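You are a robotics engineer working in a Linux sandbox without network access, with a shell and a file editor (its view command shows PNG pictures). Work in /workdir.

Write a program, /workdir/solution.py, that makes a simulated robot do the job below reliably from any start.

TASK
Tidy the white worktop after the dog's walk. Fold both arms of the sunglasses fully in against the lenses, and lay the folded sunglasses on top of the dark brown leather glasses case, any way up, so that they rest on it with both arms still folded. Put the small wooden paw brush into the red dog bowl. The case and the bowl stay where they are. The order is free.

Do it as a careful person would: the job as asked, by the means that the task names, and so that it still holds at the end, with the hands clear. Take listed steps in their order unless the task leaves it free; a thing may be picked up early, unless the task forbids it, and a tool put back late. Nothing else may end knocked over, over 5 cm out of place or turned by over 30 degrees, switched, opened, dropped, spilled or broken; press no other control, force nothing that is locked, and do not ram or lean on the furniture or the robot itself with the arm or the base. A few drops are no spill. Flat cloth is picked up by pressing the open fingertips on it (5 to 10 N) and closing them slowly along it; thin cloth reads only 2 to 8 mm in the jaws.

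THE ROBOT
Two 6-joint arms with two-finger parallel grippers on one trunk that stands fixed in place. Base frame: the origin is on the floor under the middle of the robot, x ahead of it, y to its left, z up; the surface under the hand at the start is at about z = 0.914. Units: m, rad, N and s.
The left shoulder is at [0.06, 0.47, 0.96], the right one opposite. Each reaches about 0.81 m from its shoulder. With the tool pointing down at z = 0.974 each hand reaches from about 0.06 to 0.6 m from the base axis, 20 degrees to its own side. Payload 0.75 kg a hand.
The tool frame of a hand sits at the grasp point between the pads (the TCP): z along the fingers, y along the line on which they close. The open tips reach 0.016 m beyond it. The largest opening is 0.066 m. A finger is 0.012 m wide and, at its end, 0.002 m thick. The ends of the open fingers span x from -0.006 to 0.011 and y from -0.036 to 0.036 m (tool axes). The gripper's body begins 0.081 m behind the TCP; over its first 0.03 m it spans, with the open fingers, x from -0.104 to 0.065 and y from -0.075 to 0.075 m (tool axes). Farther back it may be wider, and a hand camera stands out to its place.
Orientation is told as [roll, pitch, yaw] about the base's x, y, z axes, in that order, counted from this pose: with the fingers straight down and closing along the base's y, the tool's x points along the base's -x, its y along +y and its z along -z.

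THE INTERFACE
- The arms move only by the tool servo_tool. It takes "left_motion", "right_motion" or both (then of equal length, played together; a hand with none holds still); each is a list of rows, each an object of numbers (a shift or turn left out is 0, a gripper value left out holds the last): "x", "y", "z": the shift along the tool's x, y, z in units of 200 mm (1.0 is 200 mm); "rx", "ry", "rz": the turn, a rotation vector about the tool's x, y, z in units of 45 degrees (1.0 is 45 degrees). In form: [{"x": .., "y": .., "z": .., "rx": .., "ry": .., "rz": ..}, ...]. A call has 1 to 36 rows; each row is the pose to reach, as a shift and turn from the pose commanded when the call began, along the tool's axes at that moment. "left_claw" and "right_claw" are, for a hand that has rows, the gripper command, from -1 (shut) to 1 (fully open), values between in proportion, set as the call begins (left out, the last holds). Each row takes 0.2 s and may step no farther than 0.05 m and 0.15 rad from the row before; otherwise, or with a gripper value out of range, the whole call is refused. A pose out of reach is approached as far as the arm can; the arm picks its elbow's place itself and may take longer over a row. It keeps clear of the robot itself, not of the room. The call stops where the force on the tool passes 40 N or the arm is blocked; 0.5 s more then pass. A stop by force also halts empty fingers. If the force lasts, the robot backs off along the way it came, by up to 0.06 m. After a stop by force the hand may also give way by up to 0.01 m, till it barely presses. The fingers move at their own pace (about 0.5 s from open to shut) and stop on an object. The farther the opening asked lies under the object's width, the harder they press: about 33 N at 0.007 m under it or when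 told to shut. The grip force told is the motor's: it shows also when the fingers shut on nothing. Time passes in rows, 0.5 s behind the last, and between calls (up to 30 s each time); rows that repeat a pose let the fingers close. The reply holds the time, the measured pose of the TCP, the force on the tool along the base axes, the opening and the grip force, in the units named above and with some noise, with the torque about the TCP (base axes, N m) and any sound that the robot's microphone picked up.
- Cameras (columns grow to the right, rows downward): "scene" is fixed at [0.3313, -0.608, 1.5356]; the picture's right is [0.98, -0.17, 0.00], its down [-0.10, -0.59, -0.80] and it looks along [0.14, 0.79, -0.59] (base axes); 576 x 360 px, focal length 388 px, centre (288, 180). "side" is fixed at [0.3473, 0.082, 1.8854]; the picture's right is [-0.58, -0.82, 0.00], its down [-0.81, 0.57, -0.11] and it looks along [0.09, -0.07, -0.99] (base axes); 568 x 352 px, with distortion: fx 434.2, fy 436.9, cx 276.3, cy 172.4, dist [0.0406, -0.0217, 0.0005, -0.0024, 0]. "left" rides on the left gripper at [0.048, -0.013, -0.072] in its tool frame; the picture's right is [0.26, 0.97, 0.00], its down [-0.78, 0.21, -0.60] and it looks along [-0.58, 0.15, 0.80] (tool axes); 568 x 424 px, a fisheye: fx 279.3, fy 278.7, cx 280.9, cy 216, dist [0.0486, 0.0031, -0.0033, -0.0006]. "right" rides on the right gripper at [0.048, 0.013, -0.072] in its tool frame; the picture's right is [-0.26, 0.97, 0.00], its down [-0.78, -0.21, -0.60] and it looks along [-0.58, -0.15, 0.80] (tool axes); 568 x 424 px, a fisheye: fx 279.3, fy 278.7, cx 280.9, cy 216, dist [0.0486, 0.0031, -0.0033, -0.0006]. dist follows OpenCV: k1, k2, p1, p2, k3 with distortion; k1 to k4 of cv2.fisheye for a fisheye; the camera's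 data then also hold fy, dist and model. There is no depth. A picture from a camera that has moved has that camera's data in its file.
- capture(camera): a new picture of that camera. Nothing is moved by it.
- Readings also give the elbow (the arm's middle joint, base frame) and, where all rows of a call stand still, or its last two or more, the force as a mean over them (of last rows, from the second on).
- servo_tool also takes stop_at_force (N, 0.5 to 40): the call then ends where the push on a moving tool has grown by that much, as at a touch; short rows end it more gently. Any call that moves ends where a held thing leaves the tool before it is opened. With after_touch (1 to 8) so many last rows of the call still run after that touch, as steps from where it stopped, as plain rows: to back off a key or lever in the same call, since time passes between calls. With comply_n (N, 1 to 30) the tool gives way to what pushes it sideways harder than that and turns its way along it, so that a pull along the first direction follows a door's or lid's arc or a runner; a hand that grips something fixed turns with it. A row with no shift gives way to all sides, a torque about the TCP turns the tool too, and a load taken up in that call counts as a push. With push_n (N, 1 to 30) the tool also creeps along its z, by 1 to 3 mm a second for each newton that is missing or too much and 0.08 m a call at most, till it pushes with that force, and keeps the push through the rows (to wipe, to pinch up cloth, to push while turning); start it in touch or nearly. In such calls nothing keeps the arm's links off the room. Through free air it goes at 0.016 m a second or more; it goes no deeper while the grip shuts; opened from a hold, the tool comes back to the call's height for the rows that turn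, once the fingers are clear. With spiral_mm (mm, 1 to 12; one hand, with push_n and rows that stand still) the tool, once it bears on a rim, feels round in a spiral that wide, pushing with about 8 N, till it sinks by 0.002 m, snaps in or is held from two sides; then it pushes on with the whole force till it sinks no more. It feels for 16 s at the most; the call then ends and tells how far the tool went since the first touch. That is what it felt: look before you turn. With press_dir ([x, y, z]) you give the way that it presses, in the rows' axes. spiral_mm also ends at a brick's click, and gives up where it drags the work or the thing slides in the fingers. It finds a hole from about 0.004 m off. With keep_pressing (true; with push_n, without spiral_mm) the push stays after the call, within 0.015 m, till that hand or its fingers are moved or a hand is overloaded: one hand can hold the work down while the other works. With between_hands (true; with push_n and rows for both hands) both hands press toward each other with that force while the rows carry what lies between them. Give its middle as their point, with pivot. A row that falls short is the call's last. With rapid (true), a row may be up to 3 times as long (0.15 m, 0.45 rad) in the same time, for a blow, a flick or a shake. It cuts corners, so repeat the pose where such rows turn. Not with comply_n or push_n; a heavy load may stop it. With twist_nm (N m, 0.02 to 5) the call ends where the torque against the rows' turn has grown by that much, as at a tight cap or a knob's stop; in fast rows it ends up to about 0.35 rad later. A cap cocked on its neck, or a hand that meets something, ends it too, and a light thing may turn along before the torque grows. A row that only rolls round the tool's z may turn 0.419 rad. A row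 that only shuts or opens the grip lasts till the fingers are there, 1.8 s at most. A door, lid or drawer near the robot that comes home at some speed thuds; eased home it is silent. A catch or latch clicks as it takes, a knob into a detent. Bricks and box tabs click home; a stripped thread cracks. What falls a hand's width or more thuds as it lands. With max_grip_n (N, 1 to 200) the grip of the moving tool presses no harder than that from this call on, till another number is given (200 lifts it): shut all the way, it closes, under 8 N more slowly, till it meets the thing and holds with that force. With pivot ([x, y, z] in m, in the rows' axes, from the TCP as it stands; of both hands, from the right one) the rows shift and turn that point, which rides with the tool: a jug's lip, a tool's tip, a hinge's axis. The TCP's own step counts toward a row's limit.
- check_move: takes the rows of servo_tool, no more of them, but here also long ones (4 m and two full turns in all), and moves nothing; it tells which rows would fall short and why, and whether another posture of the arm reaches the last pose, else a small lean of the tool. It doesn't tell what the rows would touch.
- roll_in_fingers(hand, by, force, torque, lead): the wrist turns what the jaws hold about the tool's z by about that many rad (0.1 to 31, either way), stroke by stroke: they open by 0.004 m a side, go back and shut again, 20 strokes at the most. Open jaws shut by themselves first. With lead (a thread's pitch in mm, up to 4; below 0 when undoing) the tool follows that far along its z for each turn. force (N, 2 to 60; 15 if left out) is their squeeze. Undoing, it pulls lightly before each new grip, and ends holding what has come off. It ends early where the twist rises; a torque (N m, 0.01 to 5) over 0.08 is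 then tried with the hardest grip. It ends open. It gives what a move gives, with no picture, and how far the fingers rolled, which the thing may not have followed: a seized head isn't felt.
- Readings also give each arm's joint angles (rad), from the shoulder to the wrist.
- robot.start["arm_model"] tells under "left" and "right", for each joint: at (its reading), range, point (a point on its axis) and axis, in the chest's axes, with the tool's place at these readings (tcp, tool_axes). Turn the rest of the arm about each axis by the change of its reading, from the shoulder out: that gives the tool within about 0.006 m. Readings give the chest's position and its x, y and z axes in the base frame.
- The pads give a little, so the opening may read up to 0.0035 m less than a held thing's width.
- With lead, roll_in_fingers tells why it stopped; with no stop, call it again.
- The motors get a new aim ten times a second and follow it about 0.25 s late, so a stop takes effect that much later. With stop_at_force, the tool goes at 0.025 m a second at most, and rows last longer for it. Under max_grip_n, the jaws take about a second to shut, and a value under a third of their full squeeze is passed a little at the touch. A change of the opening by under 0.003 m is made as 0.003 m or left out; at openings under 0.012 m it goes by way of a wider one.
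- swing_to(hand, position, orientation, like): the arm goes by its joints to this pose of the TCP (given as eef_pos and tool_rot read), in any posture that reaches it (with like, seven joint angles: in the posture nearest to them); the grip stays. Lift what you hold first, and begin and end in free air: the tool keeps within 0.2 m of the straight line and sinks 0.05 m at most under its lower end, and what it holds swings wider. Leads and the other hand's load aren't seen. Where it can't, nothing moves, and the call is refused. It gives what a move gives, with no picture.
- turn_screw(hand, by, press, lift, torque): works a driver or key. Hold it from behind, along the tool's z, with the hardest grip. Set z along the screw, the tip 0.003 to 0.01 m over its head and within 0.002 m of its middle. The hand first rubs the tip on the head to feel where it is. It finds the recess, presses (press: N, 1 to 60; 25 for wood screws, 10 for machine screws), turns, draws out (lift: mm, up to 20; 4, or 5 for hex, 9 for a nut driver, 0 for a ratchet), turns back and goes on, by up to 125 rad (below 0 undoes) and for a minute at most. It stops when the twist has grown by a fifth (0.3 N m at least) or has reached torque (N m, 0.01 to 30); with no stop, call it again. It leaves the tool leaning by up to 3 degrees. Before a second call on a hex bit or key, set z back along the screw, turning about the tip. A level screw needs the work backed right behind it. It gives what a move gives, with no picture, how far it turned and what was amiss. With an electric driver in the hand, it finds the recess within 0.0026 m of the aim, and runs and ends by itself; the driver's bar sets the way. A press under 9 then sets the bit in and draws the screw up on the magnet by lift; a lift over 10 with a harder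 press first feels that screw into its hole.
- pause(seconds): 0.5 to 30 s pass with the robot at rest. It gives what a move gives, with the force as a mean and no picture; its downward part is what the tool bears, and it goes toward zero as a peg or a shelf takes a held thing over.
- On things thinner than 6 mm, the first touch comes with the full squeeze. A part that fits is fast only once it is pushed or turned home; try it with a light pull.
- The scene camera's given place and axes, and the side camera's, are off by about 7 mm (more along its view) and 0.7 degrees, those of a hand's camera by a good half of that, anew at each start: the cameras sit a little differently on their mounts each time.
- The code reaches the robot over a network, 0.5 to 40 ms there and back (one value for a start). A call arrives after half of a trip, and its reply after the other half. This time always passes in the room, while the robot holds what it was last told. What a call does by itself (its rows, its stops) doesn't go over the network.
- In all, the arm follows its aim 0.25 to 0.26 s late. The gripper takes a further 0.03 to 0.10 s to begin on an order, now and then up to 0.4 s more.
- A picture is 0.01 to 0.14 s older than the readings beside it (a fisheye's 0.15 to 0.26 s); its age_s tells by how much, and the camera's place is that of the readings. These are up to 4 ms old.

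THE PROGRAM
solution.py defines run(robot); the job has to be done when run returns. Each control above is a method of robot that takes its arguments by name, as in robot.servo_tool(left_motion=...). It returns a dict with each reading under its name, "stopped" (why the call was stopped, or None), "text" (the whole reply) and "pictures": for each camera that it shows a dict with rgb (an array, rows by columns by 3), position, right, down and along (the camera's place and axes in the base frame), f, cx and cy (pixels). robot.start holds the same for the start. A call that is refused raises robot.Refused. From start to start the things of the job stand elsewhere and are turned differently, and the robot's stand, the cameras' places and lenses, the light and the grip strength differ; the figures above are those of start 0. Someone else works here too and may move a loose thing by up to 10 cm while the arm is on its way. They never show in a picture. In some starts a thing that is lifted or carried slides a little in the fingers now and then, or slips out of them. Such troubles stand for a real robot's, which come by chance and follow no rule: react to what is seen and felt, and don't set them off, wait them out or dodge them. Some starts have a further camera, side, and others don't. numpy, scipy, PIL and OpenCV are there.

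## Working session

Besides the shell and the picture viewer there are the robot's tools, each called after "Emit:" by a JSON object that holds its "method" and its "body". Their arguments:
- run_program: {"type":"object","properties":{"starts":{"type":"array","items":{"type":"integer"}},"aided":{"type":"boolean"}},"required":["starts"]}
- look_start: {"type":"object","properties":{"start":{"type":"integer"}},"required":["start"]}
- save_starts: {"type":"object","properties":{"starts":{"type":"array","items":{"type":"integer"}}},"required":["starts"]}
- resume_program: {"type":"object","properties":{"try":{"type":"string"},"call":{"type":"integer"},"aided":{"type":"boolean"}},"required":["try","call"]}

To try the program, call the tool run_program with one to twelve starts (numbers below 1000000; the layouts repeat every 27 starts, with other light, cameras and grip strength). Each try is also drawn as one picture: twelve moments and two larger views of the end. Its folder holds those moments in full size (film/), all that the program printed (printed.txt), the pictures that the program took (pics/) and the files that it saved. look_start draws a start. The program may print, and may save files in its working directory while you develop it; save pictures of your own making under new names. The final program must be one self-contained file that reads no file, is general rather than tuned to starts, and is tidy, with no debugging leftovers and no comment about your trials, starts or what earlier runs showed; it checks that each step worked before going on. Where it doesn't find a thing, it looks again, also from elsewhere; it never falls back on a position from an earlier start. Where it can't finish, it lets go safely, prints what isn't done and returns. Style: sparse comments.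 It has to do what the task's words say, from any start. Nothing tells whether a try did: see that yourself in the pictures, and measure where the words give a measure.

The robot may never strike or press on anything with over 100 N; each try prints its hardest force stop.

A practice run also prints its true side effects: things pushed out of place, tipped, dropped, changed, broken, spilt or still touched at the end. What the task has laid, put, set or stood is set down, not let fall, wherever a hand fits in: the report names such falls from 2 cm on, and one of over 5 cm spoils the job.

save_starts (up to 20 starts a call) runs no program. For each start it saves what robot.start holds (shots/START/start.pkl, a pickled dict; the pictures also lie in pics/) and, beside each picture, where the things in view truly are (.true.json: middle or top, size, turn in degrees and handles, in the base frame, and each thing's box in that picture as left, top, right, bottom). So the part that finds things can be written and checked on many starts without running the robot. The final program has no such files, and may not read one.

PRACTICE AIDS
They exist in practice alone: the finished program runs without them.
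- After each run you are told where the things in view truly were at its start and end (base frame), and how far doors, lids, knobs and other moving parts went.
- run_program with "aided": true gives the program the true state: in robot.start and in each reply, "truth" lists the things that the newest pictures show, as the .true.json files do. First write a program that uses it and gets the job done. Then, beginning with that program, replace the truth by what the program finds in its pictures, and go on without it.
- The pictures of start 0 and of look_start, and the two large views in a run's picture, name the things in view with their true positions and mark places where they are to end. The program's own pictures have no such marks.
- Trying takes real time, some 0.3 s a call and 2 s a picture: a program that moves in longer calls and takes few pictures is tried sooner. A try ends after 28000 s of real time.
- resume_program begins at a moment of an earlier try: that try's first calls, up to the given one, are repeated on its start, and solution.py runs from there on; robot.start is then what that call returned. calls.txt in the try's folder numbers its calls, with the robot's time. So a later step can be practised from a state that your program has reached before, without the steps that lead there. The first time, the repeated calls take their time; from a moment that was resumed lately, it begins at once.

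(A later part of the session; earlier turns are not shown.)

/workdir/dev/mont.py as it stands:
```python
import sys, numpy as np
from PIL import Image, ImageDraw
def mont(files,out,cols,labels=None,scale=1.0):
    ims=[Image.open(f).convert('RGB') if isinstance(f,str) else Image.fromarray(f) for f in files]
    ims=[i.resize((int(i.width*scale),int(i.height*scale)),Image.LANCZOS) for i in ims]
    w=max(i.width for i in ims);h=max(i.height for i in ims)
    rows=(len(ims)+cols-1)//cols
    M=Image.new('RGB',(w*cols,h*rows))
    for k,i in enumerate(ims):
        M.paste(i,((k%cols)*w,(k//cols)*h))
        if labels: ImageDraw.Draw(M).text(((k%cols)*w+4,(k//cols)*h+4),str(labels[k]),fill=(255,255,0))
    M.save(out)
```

View /workdir/dev/scene0.png

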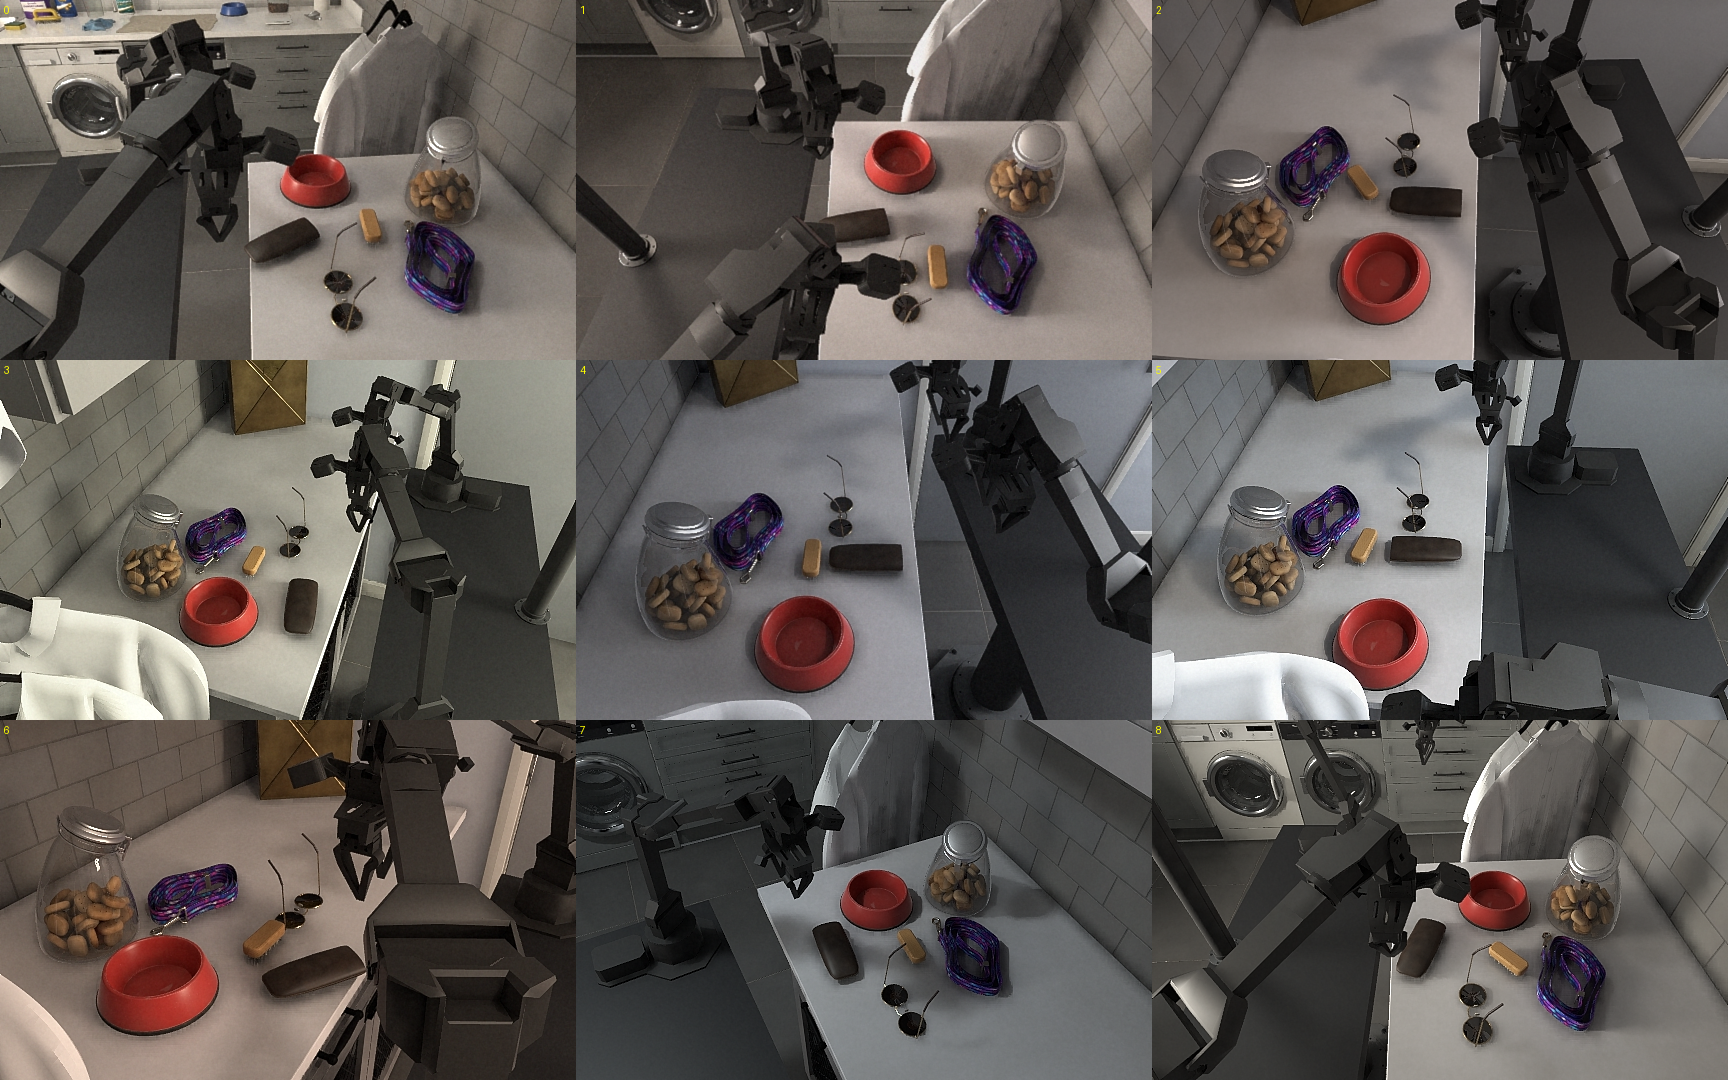

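```bash
cd /workdir; cat > dev/summ.py <<'E'
import pickle, json, glob, sys
import numpy as np
for s in range(40):
    d=pickle.load(open(f'shots/{s}/start.pkl','rb'))
    T={}
    for f in glob.glob(f'shots/{s}/pics/*.true.json'):
        for t in json.load(open(f))['things']: T[t['name']]=t
    g=T['pair of sunglasses'];c=T['leather glasses case'];b=T['paw brush'];w=T['dog food bowl']
    f=lambda t:'%.2f %5.2f %4d'%(t['centre'][0],t['centre'][1],t['yaw'])
    print('%2d'%s,'side' in d['pictures'],'G',f(g),'| C',f(c),'| B',f(b),'| W',f(w)[:10],'| cam',np.round(d['pictures']['scene']['position'],2),'L',np.round(d['left_eef_pos'][:2],2),'R',np.round(d['right_eef_pos'][:2],2))
E
python3 dev/summ.py
```

```text
 0 True G 0.51 -0.17  -94 | C 0.42 -0.01 -157 | B 0.63 -0.00   82 | W 0.55  0.19 | cam [ 0.33 -0.61  1.54] L [0.28 0.09] R [ 0.31 -0.17]
 1 True G 0.45 -0.08  -86 | C 0.33  0.06 -166 | B 0.52 -0.03   93 | W 0.43  0.26 | cam [ 0.38 -0.37  1.71] L [0.27 0.12] R [ 0.3  -0.19]
 2 True G 0.51 -0.17  -96 | C 0.46 -0.02   -6 | B 0.61 -0.07  -56 | W 0.55  0.15 | cam [0.45 0.47 1.73] L [0.28 0.08] R [ 0.29 -0.21]
 3 True G 0.45 -0.00  -93 | C 0.37  0.23   99 | B 0.53  0.12  -92 | W 0.55  0.30 | cam [0.19 0.98 1.83] L [0.26 0.13] R [ 0.28 -0.08]
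 4 True G 0.52 -0.18  -97 | C 0.48 -0.03   -7 | B 0.60 -0.04  -97 | W 0.62  0.16 | cam [0.56 0.55 1.66] L [0.28 0.07] R [ 0.31 -0.18]
 5 True G 0.44 -0.20  -93 | C 0.41 -0.06 -179 | B 0.55 -0.06 -103 | W 0.48  0.18 | cam [0.36 0.67 1.75] L [0.3  0.47] R [ 0.28 -0.22]
 6 True G 0.48 -0.08  -88 | C 0.36  0.09   56 | B 0.47  0.06  -91 | W 0.56  0.23 | cam [0.09 0.64 1.47] L [0.26 0.13] R [ 0.27 -0.1 ]
 7 True G 0.44 -0.01  -93 | C 0.38  0.20  -99 | B 0.54  0.12  -96 | W 0.55  0.30 | cam [ 0.07 -0.47  1.82] L [0.29 0.2 ] R [ 0.3  -0.47]
 8 True G 0.41 -0.22  -87 | C 0.30 -0.06 -109 | B 0.49 -0.10  -47 | W 0.49  0.10 | cam [ 0.34 -0.62  1.61] L [0.3  0.47] R [ 0.27 -0.23]
 9 True G 0.42 -0.01  -92 | C 0.32  0.12  -84 | B 0.51  0.16   60 | W 0.48  0.36 | cam [0.24 0.81 2.1 ] L [0.25 0.14] R [ 0.3  -0.47]
10 True G 0.49 -0.10  -95 | C 0.42  0.12   68 | B 0.57  0.01   82 | W 0.60  0.20 | cam [ 0.35 -0.39  1.69] L [0.28 0.08] R [ 0.27 -0.12]
11 True G 0.43  0.02  -89 | C 0.33  0.16   16 | B 0.49  0.14  -31 | W 0.41  0.36 | cam [ 0.43 -0.57  1.85] L [0.3  0.18] R [ 0.3  -0.47]
12 True G 0.49 -0.08  -90 | C 0.37  0.11 -119 | B 0.58 -0.04  -77 | W 0.58  0.23 | cam [0.3  0.67 1.55] L [0.27 0.12] R [ 0.26 -0.12]
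13 True G 0.46 -0.01  -88 | C 0.36  0.15  162 | B 0.53  0.06   97 | W 0.42  0.34 | cam [0.   1.09 2.3 ] L [0.26 0.12] R [ 0.3  -0.47]
14 True G 0.51 -0.12  -87 | C 0.40  0.08   -5 | B 0.58  0.01  101 | W 0.49  0.26 | cam [0.13 0.73 2.  ] L [0.28 0.08] R [ 0.3  -0.18]
15 True G 0.44  0.00  -90 | C 0.33  0.10  -70 | B 0.52  0.15  -75 | W 0.40  0.37 | cam [ 0.43 -0.58  1.84] L [0.26 0.13] R [ 0.3  -0.47]
16 True G 0.49 -0.09  -91 | C 0.38  0.00  -57 | B 0.55  0.05   64 | W 0.51  0.25 | cam [0.67 0.78 1.57] L [0.3  0.47] R [ 0.26 -0.13]
17 True G 0.48 -0.13  -85 | C 0.35  0.05   11 | B 0.56 -0.08  117 | W 0.54  0.18 | cam [0.17 0.51 1.62] L [0.28 0.07] R [ 0.29 -0.2 ]
18 True G 0.48 -0.10  -94 | C 0.39  0.04   83 | B 0.58 -0.00  -56 | W 0.53  0.23 | cam [-0.    0.82  1.82] L [0.27 0.09] R [ 0.26 -0.13]
19 True G 0.43 -0.22  -86 | C 0.34 -0.09  178 | B 0.48 -0.06  -86 | W 0.42  0.15 | cam [0.18 0.7  1.7 ] L [0.3  0.47] R [ 0.28 -0.22]
20 True G 0.46 -0.10  -92 | C 0.35  0.03  -88 | B 0.50  0.02  177 | W 0.45  0.26 | cam [0.75 0.57 1.63] L [0.27 0.11] R [ 0.25 -0.14]
21 True G 0.47 -0.09  -94 | C 0.45  0.07  -15 | B 0.58  0.03   65 | W 0.46  0.23 | cam [0.03 0.93 1.73] L [0.28 0.09] R [ 0.27 -0.11]
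22 True G 0.45 -0.19  -85 | C 0.37 -0.06    5 | B 0.50 -0.07   95 | W 0.38  0.12 | cam [ 0.51 -0.55  1.67] L [0.3  0.47] R [ 0.28 -0.21]
23 True G 0.48 -0.12  -95 | C 0.41  0.12  -94 | B 0.56  0.03   98 | W 0.60  0.18 | cam [ 0.48 -0.59  1.49] L [0.27 0.1 ] R [ 0.26 -0.14]
24 True G 0.41  0.01  -89 | C 0.26  0.15   90 | B 0.49  0.17    1 | W 0.43  0.39 | cam [ 0.29 -0.54  1.87] L [0.29 0.2 ] R [ 0.3  -0.47]
25 True G 0.41 -0.03  -91 | C 0.30  0.11 -100 | B 0.46  0.12  173 | W 0.51  0.28 | cam [0.26 0.75 1.54] L [0.26 0.14] R [ 0.28 -0.09]
26 True G 0.45 -0.09  -96 | C 0.39  0.17   68 | B 0.53 -0.02   77 | W 0.57  0.21 | cam [0.04 0.86 1.78] L [0.27 0.12] R [ 0.26 -0.13]
27 True G 0.51 -0.17  -94 | C 0.42 -0.01 -157 | B 0.63 -0.00   82 | W 0.55  0.19 | cam [0.85 0.99 1.82] L [0.3  0.47] R [ 0.3  -0.19]
28 True G 0.45 -0.08  -86 | C 0.33  0.06 -166 | B 0.52 -0.03   93 | W 0.43  0.26 | cam [0.4  0.63 1.65] L [0.28 0.08] R [ 0.3  -0.19]
29 True G 0.51 -0.17  -96 | C 0.46 -0.02   -6 | B 0.61 -0.07  -56 | W 0.55  0.15 | cam [0.77 0.75 1.56] L [0.3  0.47] R [ 0.27 -0.23]
30 True G 0.45 -0.00  -93 | C 0.37  0.23   99 | B 0.53  0.12  -92 | W 0.55  0.30 | cam [0.28 0.99 1.85] L [0.31 0.17] R [ 0.28 -0.08]
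31 True G 0.52 -0.18  -97 | C 0.48 -0.03   -7 | B 0.60 -0.04  -97 | W 0.62  0.16 | cam [ 0.29 -0.38  1.78] L [0.3  0.47] R [ 0.29 -0.2 ]
32 True G 0.44 -0.20  -93 | C 0.41 -0.06 -179 | B 0.55 -0.06 -103 | W 0.48  0.18 | cam [0.3  0.79 1.6 ] L [0.3  0.47] R [ 0.29 -0.21]
33 True G 0.48 -0.08  -88 | C 0.36  0.09   56 | B 0.47  0.06  -91 | W 0.56  0.23 | cam [ 0.39 -0.53  1.54] L [0.28 0.09] R [ 0.26 -0.14]
34 True G 0.44 -0.01  -93 | C 0.38  0.20  -99 | B 0.54  0.12  -96 | W 0.55  0.30 | cam [0.26 0.69 1.61] L [0.29 0.2 ] R [ 0.28 -0.09]
35 True G 0.41 -0.22  -87 | C 0.30 -0.06 -109 | B 0.49 -0.10  -47 | W 0.49  0.10 | cam [0.28 0.63 1.78] L [0.3  0.47] R [ 0.28 -0.31]
36 True G 0.42 -0.01  -92 | C 0.32  0.12  -84 | B 0.51  0.16   60 | W 0.48  0.36 | cam [ 0.27 -0.6   1.82] L [0.29 0.2 ] R [ 0.3  -0.47]
37 True G 0.49 -0.10  -95 | C 0.42  0.12   68 | B 0.57  0.01   82 | W 0.60  0.20 | cam [ 0.42 -0.42  1.68] L [0.28 0.08] R [ 0.26 -0.14]
38 True G 0.43  0.02  -89 | C 0.33  0.16   16 | B 0.49  0.14  -31 | W 0.41  0.36 | cam [0.24 1.05 1.86] L [0.31 0.18] R [ 0.3  -0.47]
39 True G 0.49 -0.08  -90 | C 0.37  0.11 -119 | B 0.58 -0.04  -77 | W 0.58  0.23 | cam [0.83 0.56 1.55] L [0.27 0.11] R [ 0.27 -0.11]
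```

```bash
cd /workdir; python3 -c "
import sys,json; sys.path.insert(0,'dev')
from mont import mont
from PIL import Image
import numpy as np
ims=[];lab=[]
for s,c in [(6,'scene'),(0,'scene'),(23,'scene'),(16,'scene'),(29,'scene'),(39,'scene'),(0,'right'),(8,'right'),(19,'right'),(5,'right'),(24,'left'),(22,'right')]:
    T={t['name']:t for t in json.load(open(f'shots/{s}/pics/000_{c}.true.json'))['things']}
    B=np.array([T[n]['box'] for n in T if 'sunglasses' in n])
    if not len(B): continue
    x0,y0,x1,y1=B[:,0].min(),B[:,1].min(),B[:,2].max(),B[:,3].max()
    cx,cy=(x0+x1)//2,(y0+y1)//2;r=max(x1-x0,y1-y0)//2+10
    ims.append(np.array(Image.open(f'shots/{s}/pics/000_{c}.png').convert('RGB').crop((cx-r,cy-r,cx+r,cy+r)).resize((450,450),Image.BICUBIC)));lab.append((s,c))
mont(ims,'dev/a.png',4,lab)
S=[1,3,5,7,8,13,22,24,25]
mont([f'shots/{s}/pics/000_right.png' for s in S],'dev/b.png',3,list(S))
"
```

```text
Traceback (most recent call last):
  File "<string>", line 9, in <module>
    B=np.array([T[n]['box'] for n in T if 'sunglasses' in n])
                ~~~~^^^^^^^
KeyError: 'box'
```

View /workdir/dev/a.png

```text
The path /workdir/dev/a.png does not exist. Please provide a valid path.
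```

View /workdir/dev/b.png

```text
The path /workdir/dev/b.png does not exist. Please provide a valid path.
```

```bash
cd /workdir; python3 -c "
import sys,json; sys.path.insert(0,'dev')
from mont import mont
from PIL import Image
import numpy as np
ims=[];lab=[]
for s,c in [(6,'scene'),(0,'scene'),(23,'scene'),(16,'scene'),(29,'scene'),(39,'scene'),(0,'right'),(8,'right'),(19,'right'),(5,'right'),(24,'left'),(22,'right')]:
    T={t['name']:t for t in json.load(open(f'shots/{s}/pics/000_{c}.true.json'))['things']}
    B=np.array([T[n]['box'] for n in T if 'sunglasses' in n and 'box' in T[n]])
    if not len(B): continue
    x0,y0,x1,y1=B[:,0].min(),B[:,1].min(),B[:,2].max(),B[:,3].max()
    cx,cy=(x0+x1)//2,(y0+y1)//2;r=max(x1-x0,y1-y0)//2+10
    ims.append(np.array(Image.open(f'shots/{s}/pics/000_{c}.png').convert('RGB').crop((cx-r,cy-r,cx+r,cy+r)).resize((450,450),Image.BICUBIC)));lab.append((s,c))
mont(ims,'dev/a.png',4,lab)
S=[1,3,5,7,8,13,22,24,25]
mont([f'shots/{s}/pics/000_right.png' for s in S],'dev/b.png',3,list(S))
"
```

```text
(no output)
```

View /workdir/dev/a.png

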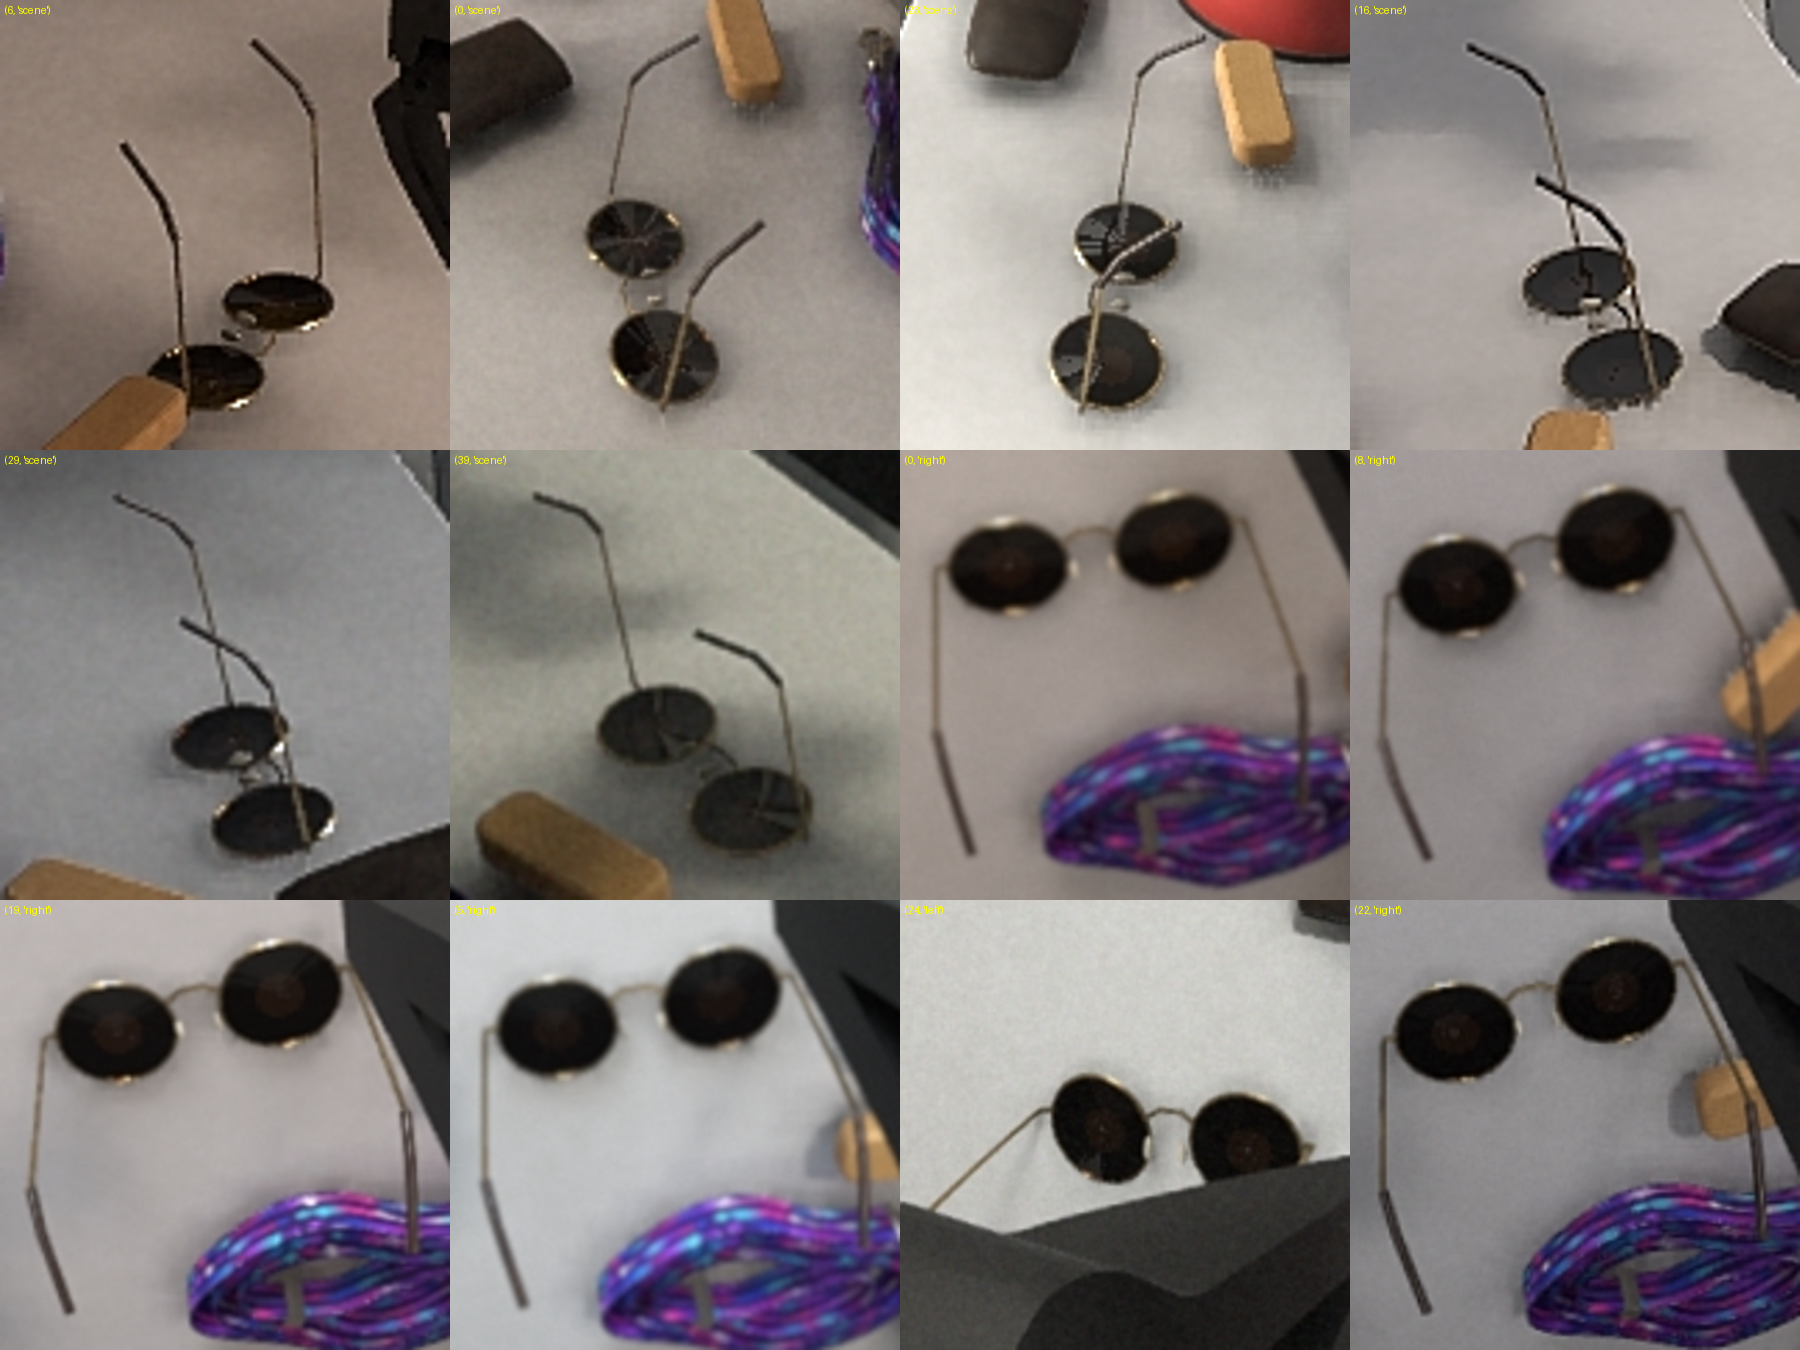

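View /workdir/dev/b.png

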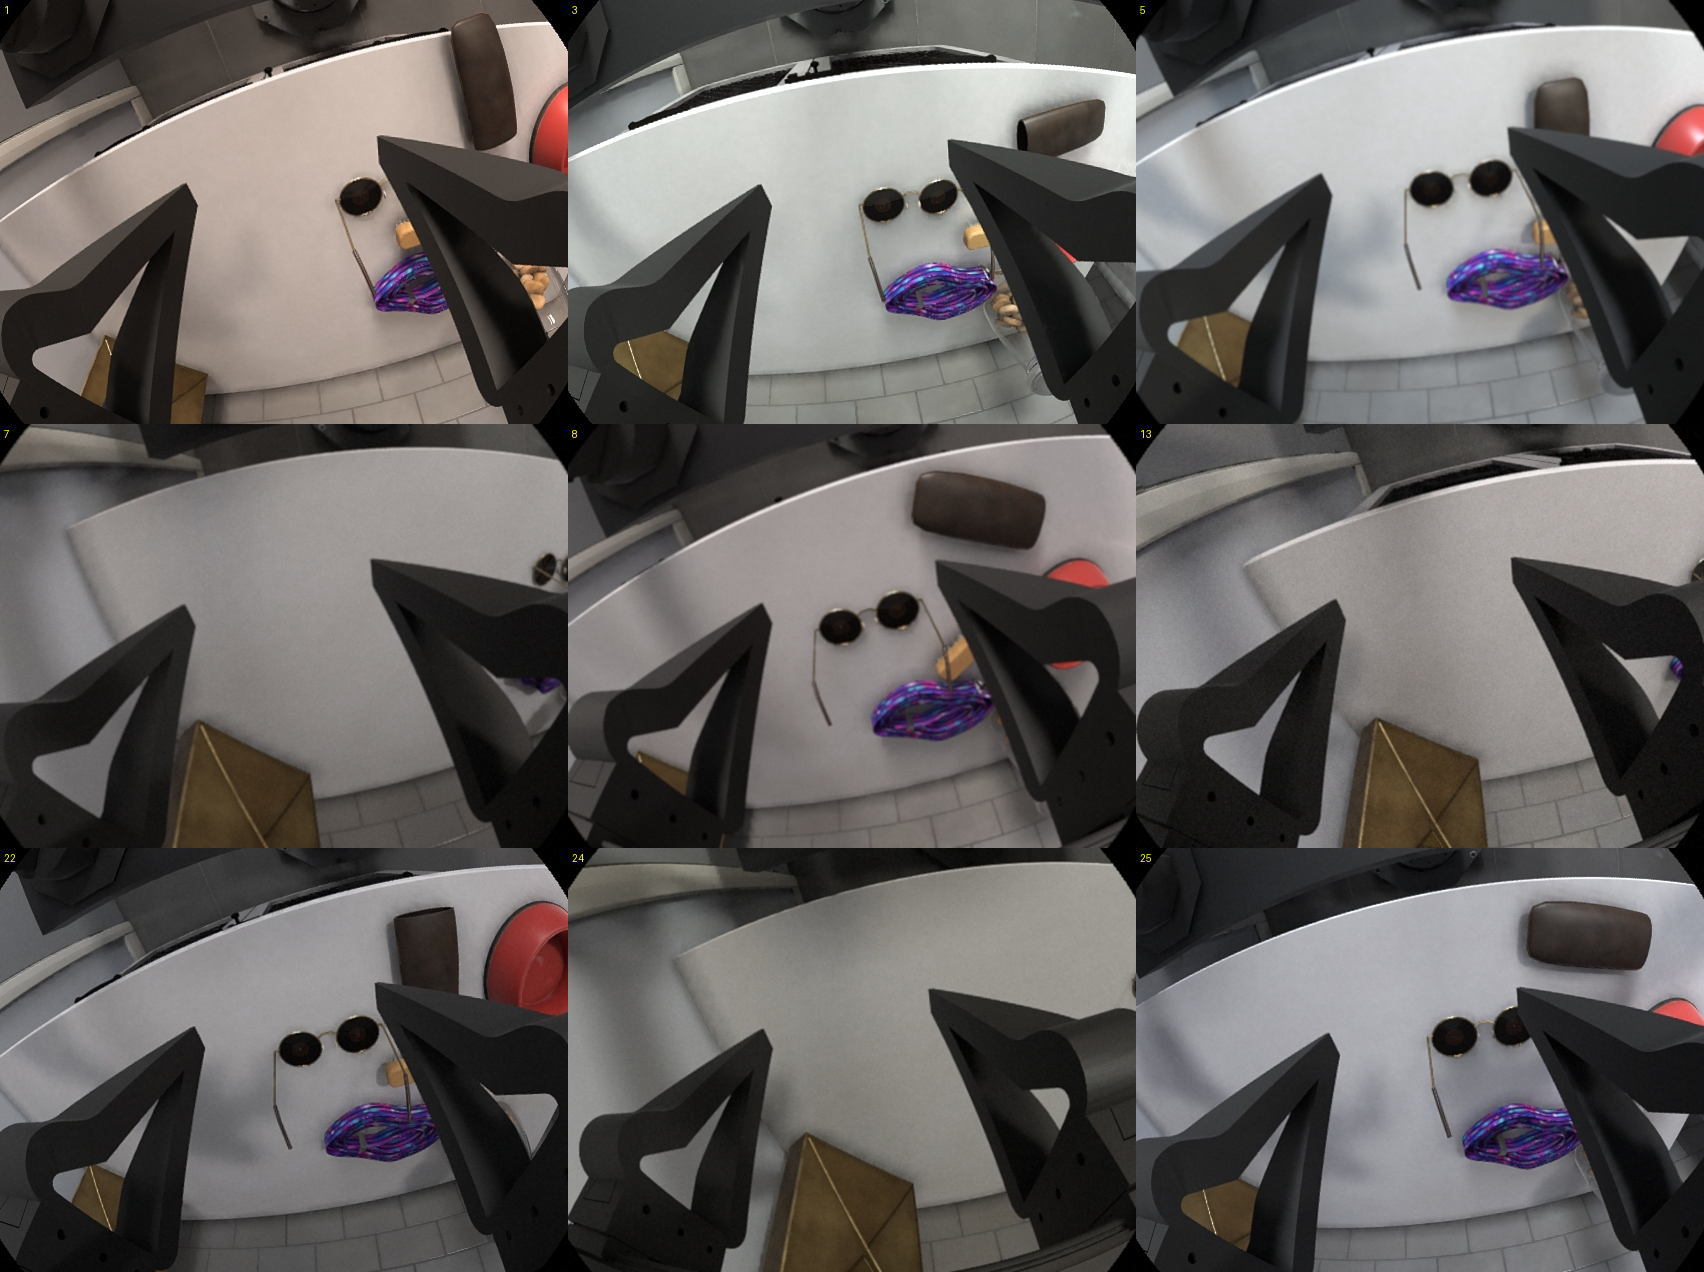

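```bash
cd /workdir; cat > dev/lib0.py <<'E'
import numpy as np, pickle, os, time
from scipy.spatial.transform import Rotation as Rot
R0=np.diag([-1.,1,-1])
def rpy2R(r): return Rot.from_euler('xyz',r).as_matrix()@R0
def R2rpy(R): return Rot.from_matrix(R@R0).as_euler('xyz')
def rv(R): return Rot.from_matrix(R).as_rotvec()
def rm(v): return Rot.from_rotvec(v).as_matrix()
class Bot:
    def __init__(s,robot):
        s.r=robot; s.last=robot.start; s.log=[('start',None,robot.start)]
        s.cmd={h:s.pose(h) for h in('left','right')}
    def pose(s,h): return np.array(s.last[h+'_eef_pos'],float),rpy2R(s.last[h+'_tool_rot'])
    def call(s,name,**k):
        t=time.time()
        r=getattr(s.r,name)(**k)
        s.log.append((name,{'cmd':dict(s.cmd)},r))
        if 'left_eef_pos' in r: s.last=r
        if r.get('stopped'): print('STOPPED',r['stopped'])
        return r
    def rows(s,h,way,step=0.03,turn=0.12):
        p0,Q0=s.cmd[h]; p,Q=p0,Q0; out=[]
        for pt,Qt in way:
            w=rv(Q.T@Qt); n=max(1,int(np.ceil(max(np.linalg.norm(pt-p)/step,np.linalg.norm(w)/turn))))
            for i in range(1,n+1):
                out.append((p+(pt-p)*i/n,Q@rm(w*i/n)))
            p,Q=np.array(pt),Qt
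        return out
    def enc(s,h,poses):
        p0,Q0=s.cmd[h]; rows=[]
        for p,Q in poses:
            d=Q0.T@(p-p0)/0.2; w=rv(Q0.T@Q)/(np.pi/4)
            rows.append(dict(zip(('x','y','z','rx','ry','rz'),map(float,[*d,*w]))))
        return rows
    def go(s,h,way,claw=None,step=0.03,turn=0.12,**k):
        poses=s.rows(h,[(np.array(p,float),Q) for p,Q in way],step,turn)
        while poses:
            part,poses=poses[:36],poses[36:]
            a={h+'_motion':s.enc(h,part)}
            if claw is not None: a[h+'_claw']=claw
            s.cmd[h]=part[-1]
            r=s.call('servo_tool',**a,**k)
            if r['stopped']:
                s.cmd[h]=s.pose(h); break
        return r
    def show(s,h,tag=''):
        p,Q=s.pose(h); c,C=s.cmd[h]
        print(tag,h,'t',s.last['time_s'],'p',p.round(4),'lag mm',((p-c)*1000).round(1),'deg',np.degrees(rv(Q@C.T)).round(1),'F',s.last[h+'_contact_force'],'w',s.last[h+'_grip_width'],s.last[h+'_grip_force'])
    def save(s): pickle.dump(s.log,open('log.pkl','wb'))
def glasses(r):
    T={t['name']:t for t in r.get('truth',[])} if not isinstance(r.get('truth'),dict) else {t['name']:t for t in r['truth']['things']}
    return T
E
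cat > solution.py <<'E'
import sys, os, time
sys.path.insert(0,'/workdir/dev')
from lib0 import *
def run(robot):
    print(os.getcwd(), [a for a in dir(robot) if not a.startswith('_')])
    b=Bot(robot)
    T=glasses(robot.start); print(T.keys())
    g=np.array(T['pair of sunglasses']['centre'])
    r=b.go('left',[([0.3,0.4,1.2],R0)]); print(r['text']); print(r.keys(), r['pictures'].keys())
    b.show('left')
    for d,rpy in [([-0.15,0,0.25],[0,0,0]),([-0.08,0,0.22],[0,0,0]),([-0.02,0,0.22],[0,0.3,0]),([-0.1,-0.1,0.2],[0,0,0.6]),([-0.1,0.1,0.2],[0,0,-0.6]),([0,-0.13,0.18],[0,0,1.5]),([-0.1,0,0.15],[0,-0.3,0]),([-0.12,0,0.08],[0,-0.3,0]),([-0.15,0,0.25],[0,0,0])]:
        r=b.go('right',[(g+d,rpy2R(rpy))]); b.show('right')
        t=time.time()
        r=b.call('capture',camera='right'); print(r.keys(),time.time()-t)
    print(r['text'])
    r=robot.check_move(right_motion=[{'x':-2.0}]); print(r)
    b.save()
E
```

```text
(no output)
```

Emit:
{"method": "run_program", "body": {"starts": [0], "aided": true}}

```text
start 0: the program ran to its end; ended at 21 s after 20 calls; force stops 0; side effects: none; picture: runs/003_start0/film.png
truly, at the start (base frame, m): left sunglasses arm middle [0.522, -0.101, 0.997], turned to 0.0 degrees (shut 0.0, open 87.0); right sunglasses arm middle [0.512, -0.241, 0.997], turned to 0.0 degrees (shut 0.0, open 87.0); pair of sunglasses middle [0.514, -0.171, 0.917], turned -94.0 degrees; leather glasses case middle [0.422, -0.01, 0.93], turned -157.0 degrees; paw brush middle [0.627, -0.003, 0.931], turned 82.0 degrees; dog food bowl middle [0.545, 0.192, 0.941], turned -112.0 degrees
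truly, at the end (base frame, m): left sunglasses arm middle [0.522, -0.101, 0.997], turned to 0.0 degrees (shut 0.0, open 87.0); right sunglasses arm middle [0.512, -0.241, 0.997], turned to 0.0 degrees (shut 0.0, open 87.0); pair of sunglasses middle [0.514, -0.171, 0.917], turned -94.0 degrees; leather glasses case middle [0.422, -0.01, 0.93], turned -157.0 degrees; paw brush middle [0.627, -0.003, 0.931], turned 82.0 degrees; dog food bowl middle [0.545, 0.192, 0.941], turned -112.0 degrees
truly, parts that move: left sunglasses arm turns from 0 (shut) to 87 (open) degrees: 0 at the start, 0 to 0 on the way, 0 at the end; right sunglasses arm turns from 0 (shut) to 87 (open) degrees: 0 at the start, 0 to 0 on the way, 0 at the end; jar clasp turns from 0 (shut) to 75 (open) degrees: 0 at the start, 0 to 0 on the way, 0 at the end; treat jar lid turns from 0 (shut) to 150 (open) degrees: -0 at the start, -0 to -0 on the way, -0 at the end; left drawer slides from 0 (shut) to 420 (open) mm: 0 at the start, 0 to 0 on the way, 0 at the end; crate bolt slides from 0 (shut) to 43 (open) mm: 0 at the start, 0 to 0 on the way, 0 at the end
   1.  -25.4] deg [  0.1 -16.6  -0.2] F [9.3, 7.4, 4.7] w 0.0659 0.0
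dict_keys(['stopped', 'text', 'taken', 'truth', 'pictures']) 0.890939474105835
 right t 10.5 p [ 0.3529 -0.0729  1.0999] lag mm [-61.1  -1.9 -17.1] deg [  0.2 -17.2   0.4] F [-10.7, -21.1, -12.0] w 0.0659 0.1
dict_keys(['stopped', 'text', 'taken', 'truth', 'pictures']) 1.1537854671478271
 right t 14.7 p [ 0.4603 -0.3008  1.0973] lag mm [-53.7   0.2   0.3] deg [ -0.1 -16.   -0.2] F [16.2, 9.2, 8.1] w 0.0659 0.0
dict_keys(['stopped', 'text', 'taken', 'truth', 'pictures']) 0.9704267978668213
 right t 17.9 p [ 0.3696 -0.174   1.0551] lag mm [-44.4  -3.  -11.9] deg [  1.2 -17.5   0.2] F [0.8, -0.2, 5.2] w 0.0659 0.1
dict_keys(['stopped', 'text', 'taken', 'truth', 'pictures']) 1.0812840461730957
 right t 19.1 p [ 0.3718 -0.1707  0.9825] lag mm [-22.2   0.3 -14.5] deg [  1.  -17.5   0. ] F [0.4, 2.7, 7.5] w 0.0659 0.0
dict_keys(['stopped', 'text', 'taken', 'truth', 'pictures']) 0.8998632431030273
 right t 20.8 p [ 0.2953 -0.1719  1.1202] lag mm [-68.7  -0.9 -46.8] deg [ -1.  -16.9   0.1] F [-0.3, -0.5, -8.4] w 0.0659 0.0
dict_keys(['stopped', 'text', 'taken', 'truth', 'pictures']) 0.9865350723266602
taken
{'stopped': None, 'text': 'right hand would fall short: row 1 (row 1: the arm is stretched; short by 0.233 m and 0.0 rad; no clear posture reaches the last pose from here)', 'right hand would fall short': 'row 1 (row 1: the arm is stretched; short by 0.233 m and 0.0 rad; no clear posture reaches the last pose from here)', 'truth': [{'name': 'left sunglasses arm', 'centre': [0.522, -0.101, 0.997], 'moves': 'turns', 'axis': [1.0, -0.08, -0.02], 'pivot': [0.512, -0.097, 0.924], 'now': 0.0, 'shut_open': [0.0, 87.0]}, {'name': 'right sunglasses arm', 'centre': [0.512, -0.241, 0.997], 'moves': 'turns', 'axis': [-1.0, 0.08, 0.02], 'pivot': [0.501, -0.243, 0.924], 'now': 0.0, 'shut_open':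 [0.0, 87.0]}, {'name': 'pair of sunglasses', 'centre': [0.514, -0.171, 0.917], 'size': [0.137, 0.008, 0.058], 'yaw': -94.0, 'tilt': 89, 'foot_top_z': [0.912, 0.921]}, {'name': 'leather glasses case', 'centre': [0.422, -0.01, 0.93], 'size': [0.158, 0.074, 0.033], 'yaw': -157.0, 'tilt': 0, 'foot_top_z': [0.914, 0.947]}, {'name': 'paw brush', 'centre': [0.627, -0.003, 0.931], 'size': [0.095, 0.036, 0.034], 'yaw': 82.0, 'tilt': 0, 'foot_top_z': [0.914, 0.948]}, {'name': 'dog food bowl', 'centre': [0.545, 0.192, 0.941], 'size': [0.19, 0.185, 0.055], 'yaw': -112.0, 'tilt': 0, 'foot_top_z': [0.914, 0.969]}], 'pictures': {}}
```

```bash
cd /workdir; ls runs/003_start0 runs/003_start0/*/; head -c 4500 runs/003_start0/printed.txt; head -c 1200 runs/003_start0/calls.txt
```

```text
runs/003_start0:
calls.txt
film
film.png
log.pkl
pics
printed.txt
solution.py

runs/003_start0/film/:
00_0s.png
01_0s.png
02_5s.png
03_5s.png
04_5s.png
05_11s.png
06_11s.png
07_18s.png
08_18s.png
09_18s.png
10_21s.png
11_21s.png

runs/003_start0/pics/:
000_left.json
000_left.png
000_right.json
000_right.png
000_scene.json
000_scene.png
000_side.json
000_side.png
003_right.json
003_right.png
006_right.json
006_right.png
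008_right.json
008_right.png
010_right.json
010_right.png
013_right.json
013_right.png
015_right.json
015_right.png
018_right.json
018_right.png
020_right.json
020_right.png
022_right.json
022_right.png
/workdir/runs/003_start0 ['Refused', 'start']
dict_keys(['left sunglasses arm', 'right sunglasses arm', 'pair of sunglasses', 'leather glasses case', 'paw brush', 'dog food bowl'])
time_s: 2.8
left_eef_pos: [0.3044, 0.4003, 1.1973]
left_tool_rot: [-0.01, 0.01, 0.0]
left_contact_force: [10.4, -3.6, 7.3]
left_torque: [-0.08, -0.44, 0.05]
left_grip_width: 0.0659
left_grip_force: 0.0
left_joint angles: [0.267, -0.243, 0.0, 1.36, 0.014, 2.032, 0.272]
left_elbow: [0.046, 0.474, 1.2661]
right_eef_pos: [0.3092, -0.1731, 1.1551]
right_tool_rot: [-0.01, 0.009, 0.001]
right_contact_force: [0.5, 1.4, 0.9]
right_torque: [-0.02, -0.06, -0.07]
right_grip_width: 0.0659
right_grip_force: 0.0
right_joint angles: [0.873, 0.176, 0.0, 1.019, 0.0, 1.96, 0.871]
right_elbow: [0.132, -0.3851, 1.245]
left joints allow a turn about the tool's z of: [3.316, -2.793]
chest position: [-0.0001, 0.0, 0.9599]
chest axes: [[1.0, 0.0, 0.0], [0.0, 1.0, 0.0], [0.0, 0.0, 1.0]]
dict_keys(['stopped', 'text', 'time_s', 'left_eef_pos', 'left_tool_rot', 'left_contact_force', 'left_torque', 'left_grip_width', 'left_grip_force', 'left_joint angles', 'left_elbow', 'right_eef_pos', 'right_tool_rot', 'right_contact_force', 'right_torque', 'right_grip_width', 'right_grip_force', 'right_joint angles', 'right_elbow', "left joints allow a turn about the tool's z of", 'chest position', 'chest axes', 'truth', 'pictures']) dict_keys([])
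 left t 2.8 p [0.3044 0.4003 1.1973] lag mm [ 4.4  0.3 -2.7] deg [-0.6  0.6  0. ] F [10.4, -3.6, 7.3] w 0.0659 0.0
 right t 3.7 p [ 0.3624 -0.1726  1.17  ] lag mm [-1.6 -1.6  3. ] deg [ 0.2 -0.2  0. ] F [-16.2, -15.1, -17.9] w 0.0659 0.1
dict_keys(['stopped', 'text', 'taken', 'truth', 'pictures']) 0.9428400993347168
 right t 5.1 p [ 0.4244 -0.1726  1.1426] lag mm [-9.6 -1.6  5.6] deg [ 0.2 -0.2 -0.1] F [-10.0, -8.1, -6.0] w 0.0659 0.1
dict_keys(['stopped', 'text', 'taken', 'truth', 'pictures']) 1.0236327648162842
 right t 5.9 p [ 0.4247 -0.1725  1.1422] lag mm [-69.3  -1.5   5.2] deg [  0.2 -17.4  -0.1] F [-9.0, -6.2, -6.4] w 0.0659 0.0
dict_keys(['stopped', 'text', 'taken', 'truth', 'pictures']) 0.8330769538879395
 right t 7.9 p [ 0.3571 -0.27    1.0916] lag mm [-56.9   1.  -25.4] deg [  0.1 -16.6  -0.2] F [9.3, 7.4, 4.7] w 0.0659 0.0
dict_keys(['stopped', 'text', 'taken', 'truth', 'pictures']) 0.890939474105835
 right t 10.5 p [ 0.3529 -0.0729  1.0999] lag mm [-61.1  -1.9 -17.1] deg [  0.2 -17.2   0.4] F [-10.7, -21.1, -12.0] w 0.0659 0.1
dict_keys(['stopped', 'text', 'taken', 'truth', 'pictures']) 1.1537854671478271
 right t 14.7 p [ 0.4603 -0.3008  1.0973] lag mm [-53.7   0.2   0.3] deg [ -0.1 -16.   -0.2] F [16.2, 9.2, 8.1] w 0.0659 0.0
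dict_keys(['stopped', 'text', 'taken', 'truth', 'pictures']) 0.9704267978668213
 right t 17.9 p [ 0.3696 -0.174   1.0551] lag mm [-44.4  -3.  -11.9] deg [  1.2 -17.5   0.2] F [0.8, -0.2, 5.2] w 0.0659 0.1
dict_keys(['stopped', 'text', 'taken', 'truth', 'pictures']) 1.0812840461730957
 right t 19.1 p [ 0.3718 -0.1707  0.9825] lag mm [-22.2   0.3 -14.5] deg [  1.  -17.5   0. ] F [0.4, 2.7, 7.5] w 0.0659 0.0
dict_keys(['stopped', 'text', 'taken', 'truth', 'pictures']) 0.8998632431030273
 right t 20.8 p [ 0.2953 -0.1719  1.1202] lag mm [-68.7  -0.9 -46.8] deg [ -1.  -16.9   0.1] F [-0.3, -0.5, -8.4] w 0.0659 0.0
dict_keys(['stopped', 'text', 'taken', 'truth', 'pictures']) 0.9865350723266602
taken
{'stopped': None, 'text': 'right hand would fall short: row 1 (row 1: the arm is stretched; short by 0.233 m and 0.0 rad; no clear posture reaches the last pose from here)', 'right hand would fall short': 'row 1 (row 1: the arm is stretched; short by 0.233 m and 0.0 rad; no clear posture reaches the last pose from here)', 'truth': [{'name': 'left sunglasses arm', 'centre': [0.522, -0.101, 0.997], 'moves': 'turns', 'axis': [1.0, -0.08, -0.02], 'pivot': [0.512, -0.097, 0.924], 'now': 0.0, 'shut_open': [0.0, 87.0]}, {'name': 'right sunglasses arm', 'centre': [0.512, -0.241, 0.997], 'moves': 'turns', 'axis': [-1.0, 0.08, 0.02], 'pivot': [0.501, -0.243, 0.924], 'now': 0.0, 'shut_open': [0.0, 87.0]}, {'name': 'pair of sunglasses', 'centre': [0.514, -0.171, 0.917], 'size': [0.137, 0.008, 0.058], 'yaw': -94.0, 'tilt': 89, 'foot_top_z': [0.912, 0.921]}, {'name': 'leather glasses case', 'centre': [0.422, -0.01, 0.93], 'size': [0.158, 0.074, 0.033], 'yaw': -157.0, 'tilt': 0, 'foot_top_z': [0.914, 0.947]}, {'name': 'paw brush', 'centre': [0.627, -0.003, 0.931], 'size': [0.095, 0.036, 0.034], 'yaw':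 82.0, 'tilt': 0, 'foot_top_1 2.8 s servo_tool
2 3.7 s servo_tool
3 3.7 s capture
4 5.1 s servo_tool
5 5.1 s capture
6 5.9 s servo_tool
7 5.9 s capture
8 7.9 s servo_tool
9 7.9 s capture
10 10.5 s servo_tool
11 10.6 s capture
12 14.7 s servo_tool
13 14.7 s capture
14 17.9 s servo_tool
15 17.9 s capture
16 19.1 s servo_tool
17 19.1 s capture
18 20.8 s servo_tool
19 20.8 s capture
20 20.9 s check_move
```

```bash
cd /workdir; python3 -c "
import pickle
L=pickle.load(open('runs/003_start0/log.pkl','rb'))
for i in (4,6,8,12):
    r=L[i][2]; print(i,[ (k,v) for k,v in r.items() if k not in('truth','pictures','text') and not k.startswith('left') and not k.startswith('chest')])
p=L[3][2]['pictures']['right']; print({k:v for k,v in p.items() if k!='rgb'})
import sys; sys.path.insert(0,'dev')
from mont import mont
mont([l[2]['pictures']['right']['rgb'] for l in L if l[0]=='capture'],'dev/a.png',3)
"
```

```text
4 [('stopped', None), ('time_s', 5.1), ('right_eef_pos', [0.4244, -0.1726, 1.1426]), ('right_tool_rot', [0.004, -0.003, -0.002]), ('right_contact_force', [-10.0, -8.1, -6.0]), ('right_torque', [0.16, -0.32, -0.12]), ('right_grip_width', 0.0659), ('right_grip_force', 0.1), ('right_joint angles', [0.684, 0.651, 0.0, 0.276, 0.0, 2.21, 0.686]), ('right_elbow', [0.2379, -0.325, 1.162]), ('right hand out of reach, approached as far as the arm can', 'row 3 (row 3: joint 5 at its end (1 is at the shoulder); short by 0.009 m and 0.0 rad)'), ("right joints allow a turn about the tool's z of", [2.269, -3.665])]
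6 [('stopped', None), ('time_s', 5.9), ('right_eef_pos', [0.4247, -0.1725, 1.1422]), ('right_tool_rot', [0.004, -0.003, -0.002]), ('right_contact_force', [-9.0, -6.2, -6.4]), ('right_torque', [0.13, -0.2, -0.1]), ('right_grip_width', 0.0659), ('right_grip_force', 0.0), ('right_joint angles', [0.684, 0.654, 0.0, 0.272, 0.0, 2.211, 0.686]), ('right_elbow', [0.2379, -0.325, 1.162]), ('right hand out of reach, approached as far as the arm can', 'row 1 (row 1: joint 5 at its end (1 is at the shoulder); short by 0.019 m and 0.087 rad)'), ("right joints allow a turn about the tool's z of", [2.269, -3.665])]
8 [('stopped', None), ('time_s', 7.9), ('right_eef_pos', [0.3571, -0.27, 1.0916]), ('right_tool_rot', [-0.164, -0.239, 0.616]), ('right_contact_force', [9.3, 7.4, 4.7]), ('right_torque', [0.1, 0.09, -0.05]), ('right_grip_width', 0.0659), ('right_grip_force', 0.0), ('right_joint angles', [0.693, -0.154, 0.0, 1.667, -0.185, 1.407, 0.106]), ('right_elbow', [0.0702, -0.4622, 1.2661]), ("right joints allow a turn about the tool's z of", [2.967, -3.142])]
12 [('stopped', None), ('time_s', 14.7), ('right_eef_pos', [0.4603, -0.3008, 1.0973]), ('right_tool_rot', [-0.278, -0.018, 1.499]), ('right_contact_force', [16.2, 9.2, 8.1]), ('right_torque', [-0.22, 0.25, -0.09]), ('right_grip_width', 0.0659), ('right_grip_force', 0.0), ('right_joint angles', [0.457, 0.094, 0.0, 1.356, -0.126, 1.445, -1.04]), ('right_elbow', [0.1379, -0.4309, 1.253]), ("right joints allow a turn about the tool's z of", [4.014, -1.92])]
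{'position': array([ 0.3143, -0.1608,  1.2417]), 'right': array([0.2569, 0.9665, 0.005 ]), 'down': array([ 0.7731, -0.2086,  0.599 ]), 'along': array([ 0.5799, -0.1501, -0.8007]), 'f': 279.3, 'cx': 280.9, 'cy': 216.0, 'fy': 278.7, 'dist': array([ 0.0486,  0.0031, -0.0033, -0.0006]), 'model': 'fisheye', 'age_s': 0.184}
```

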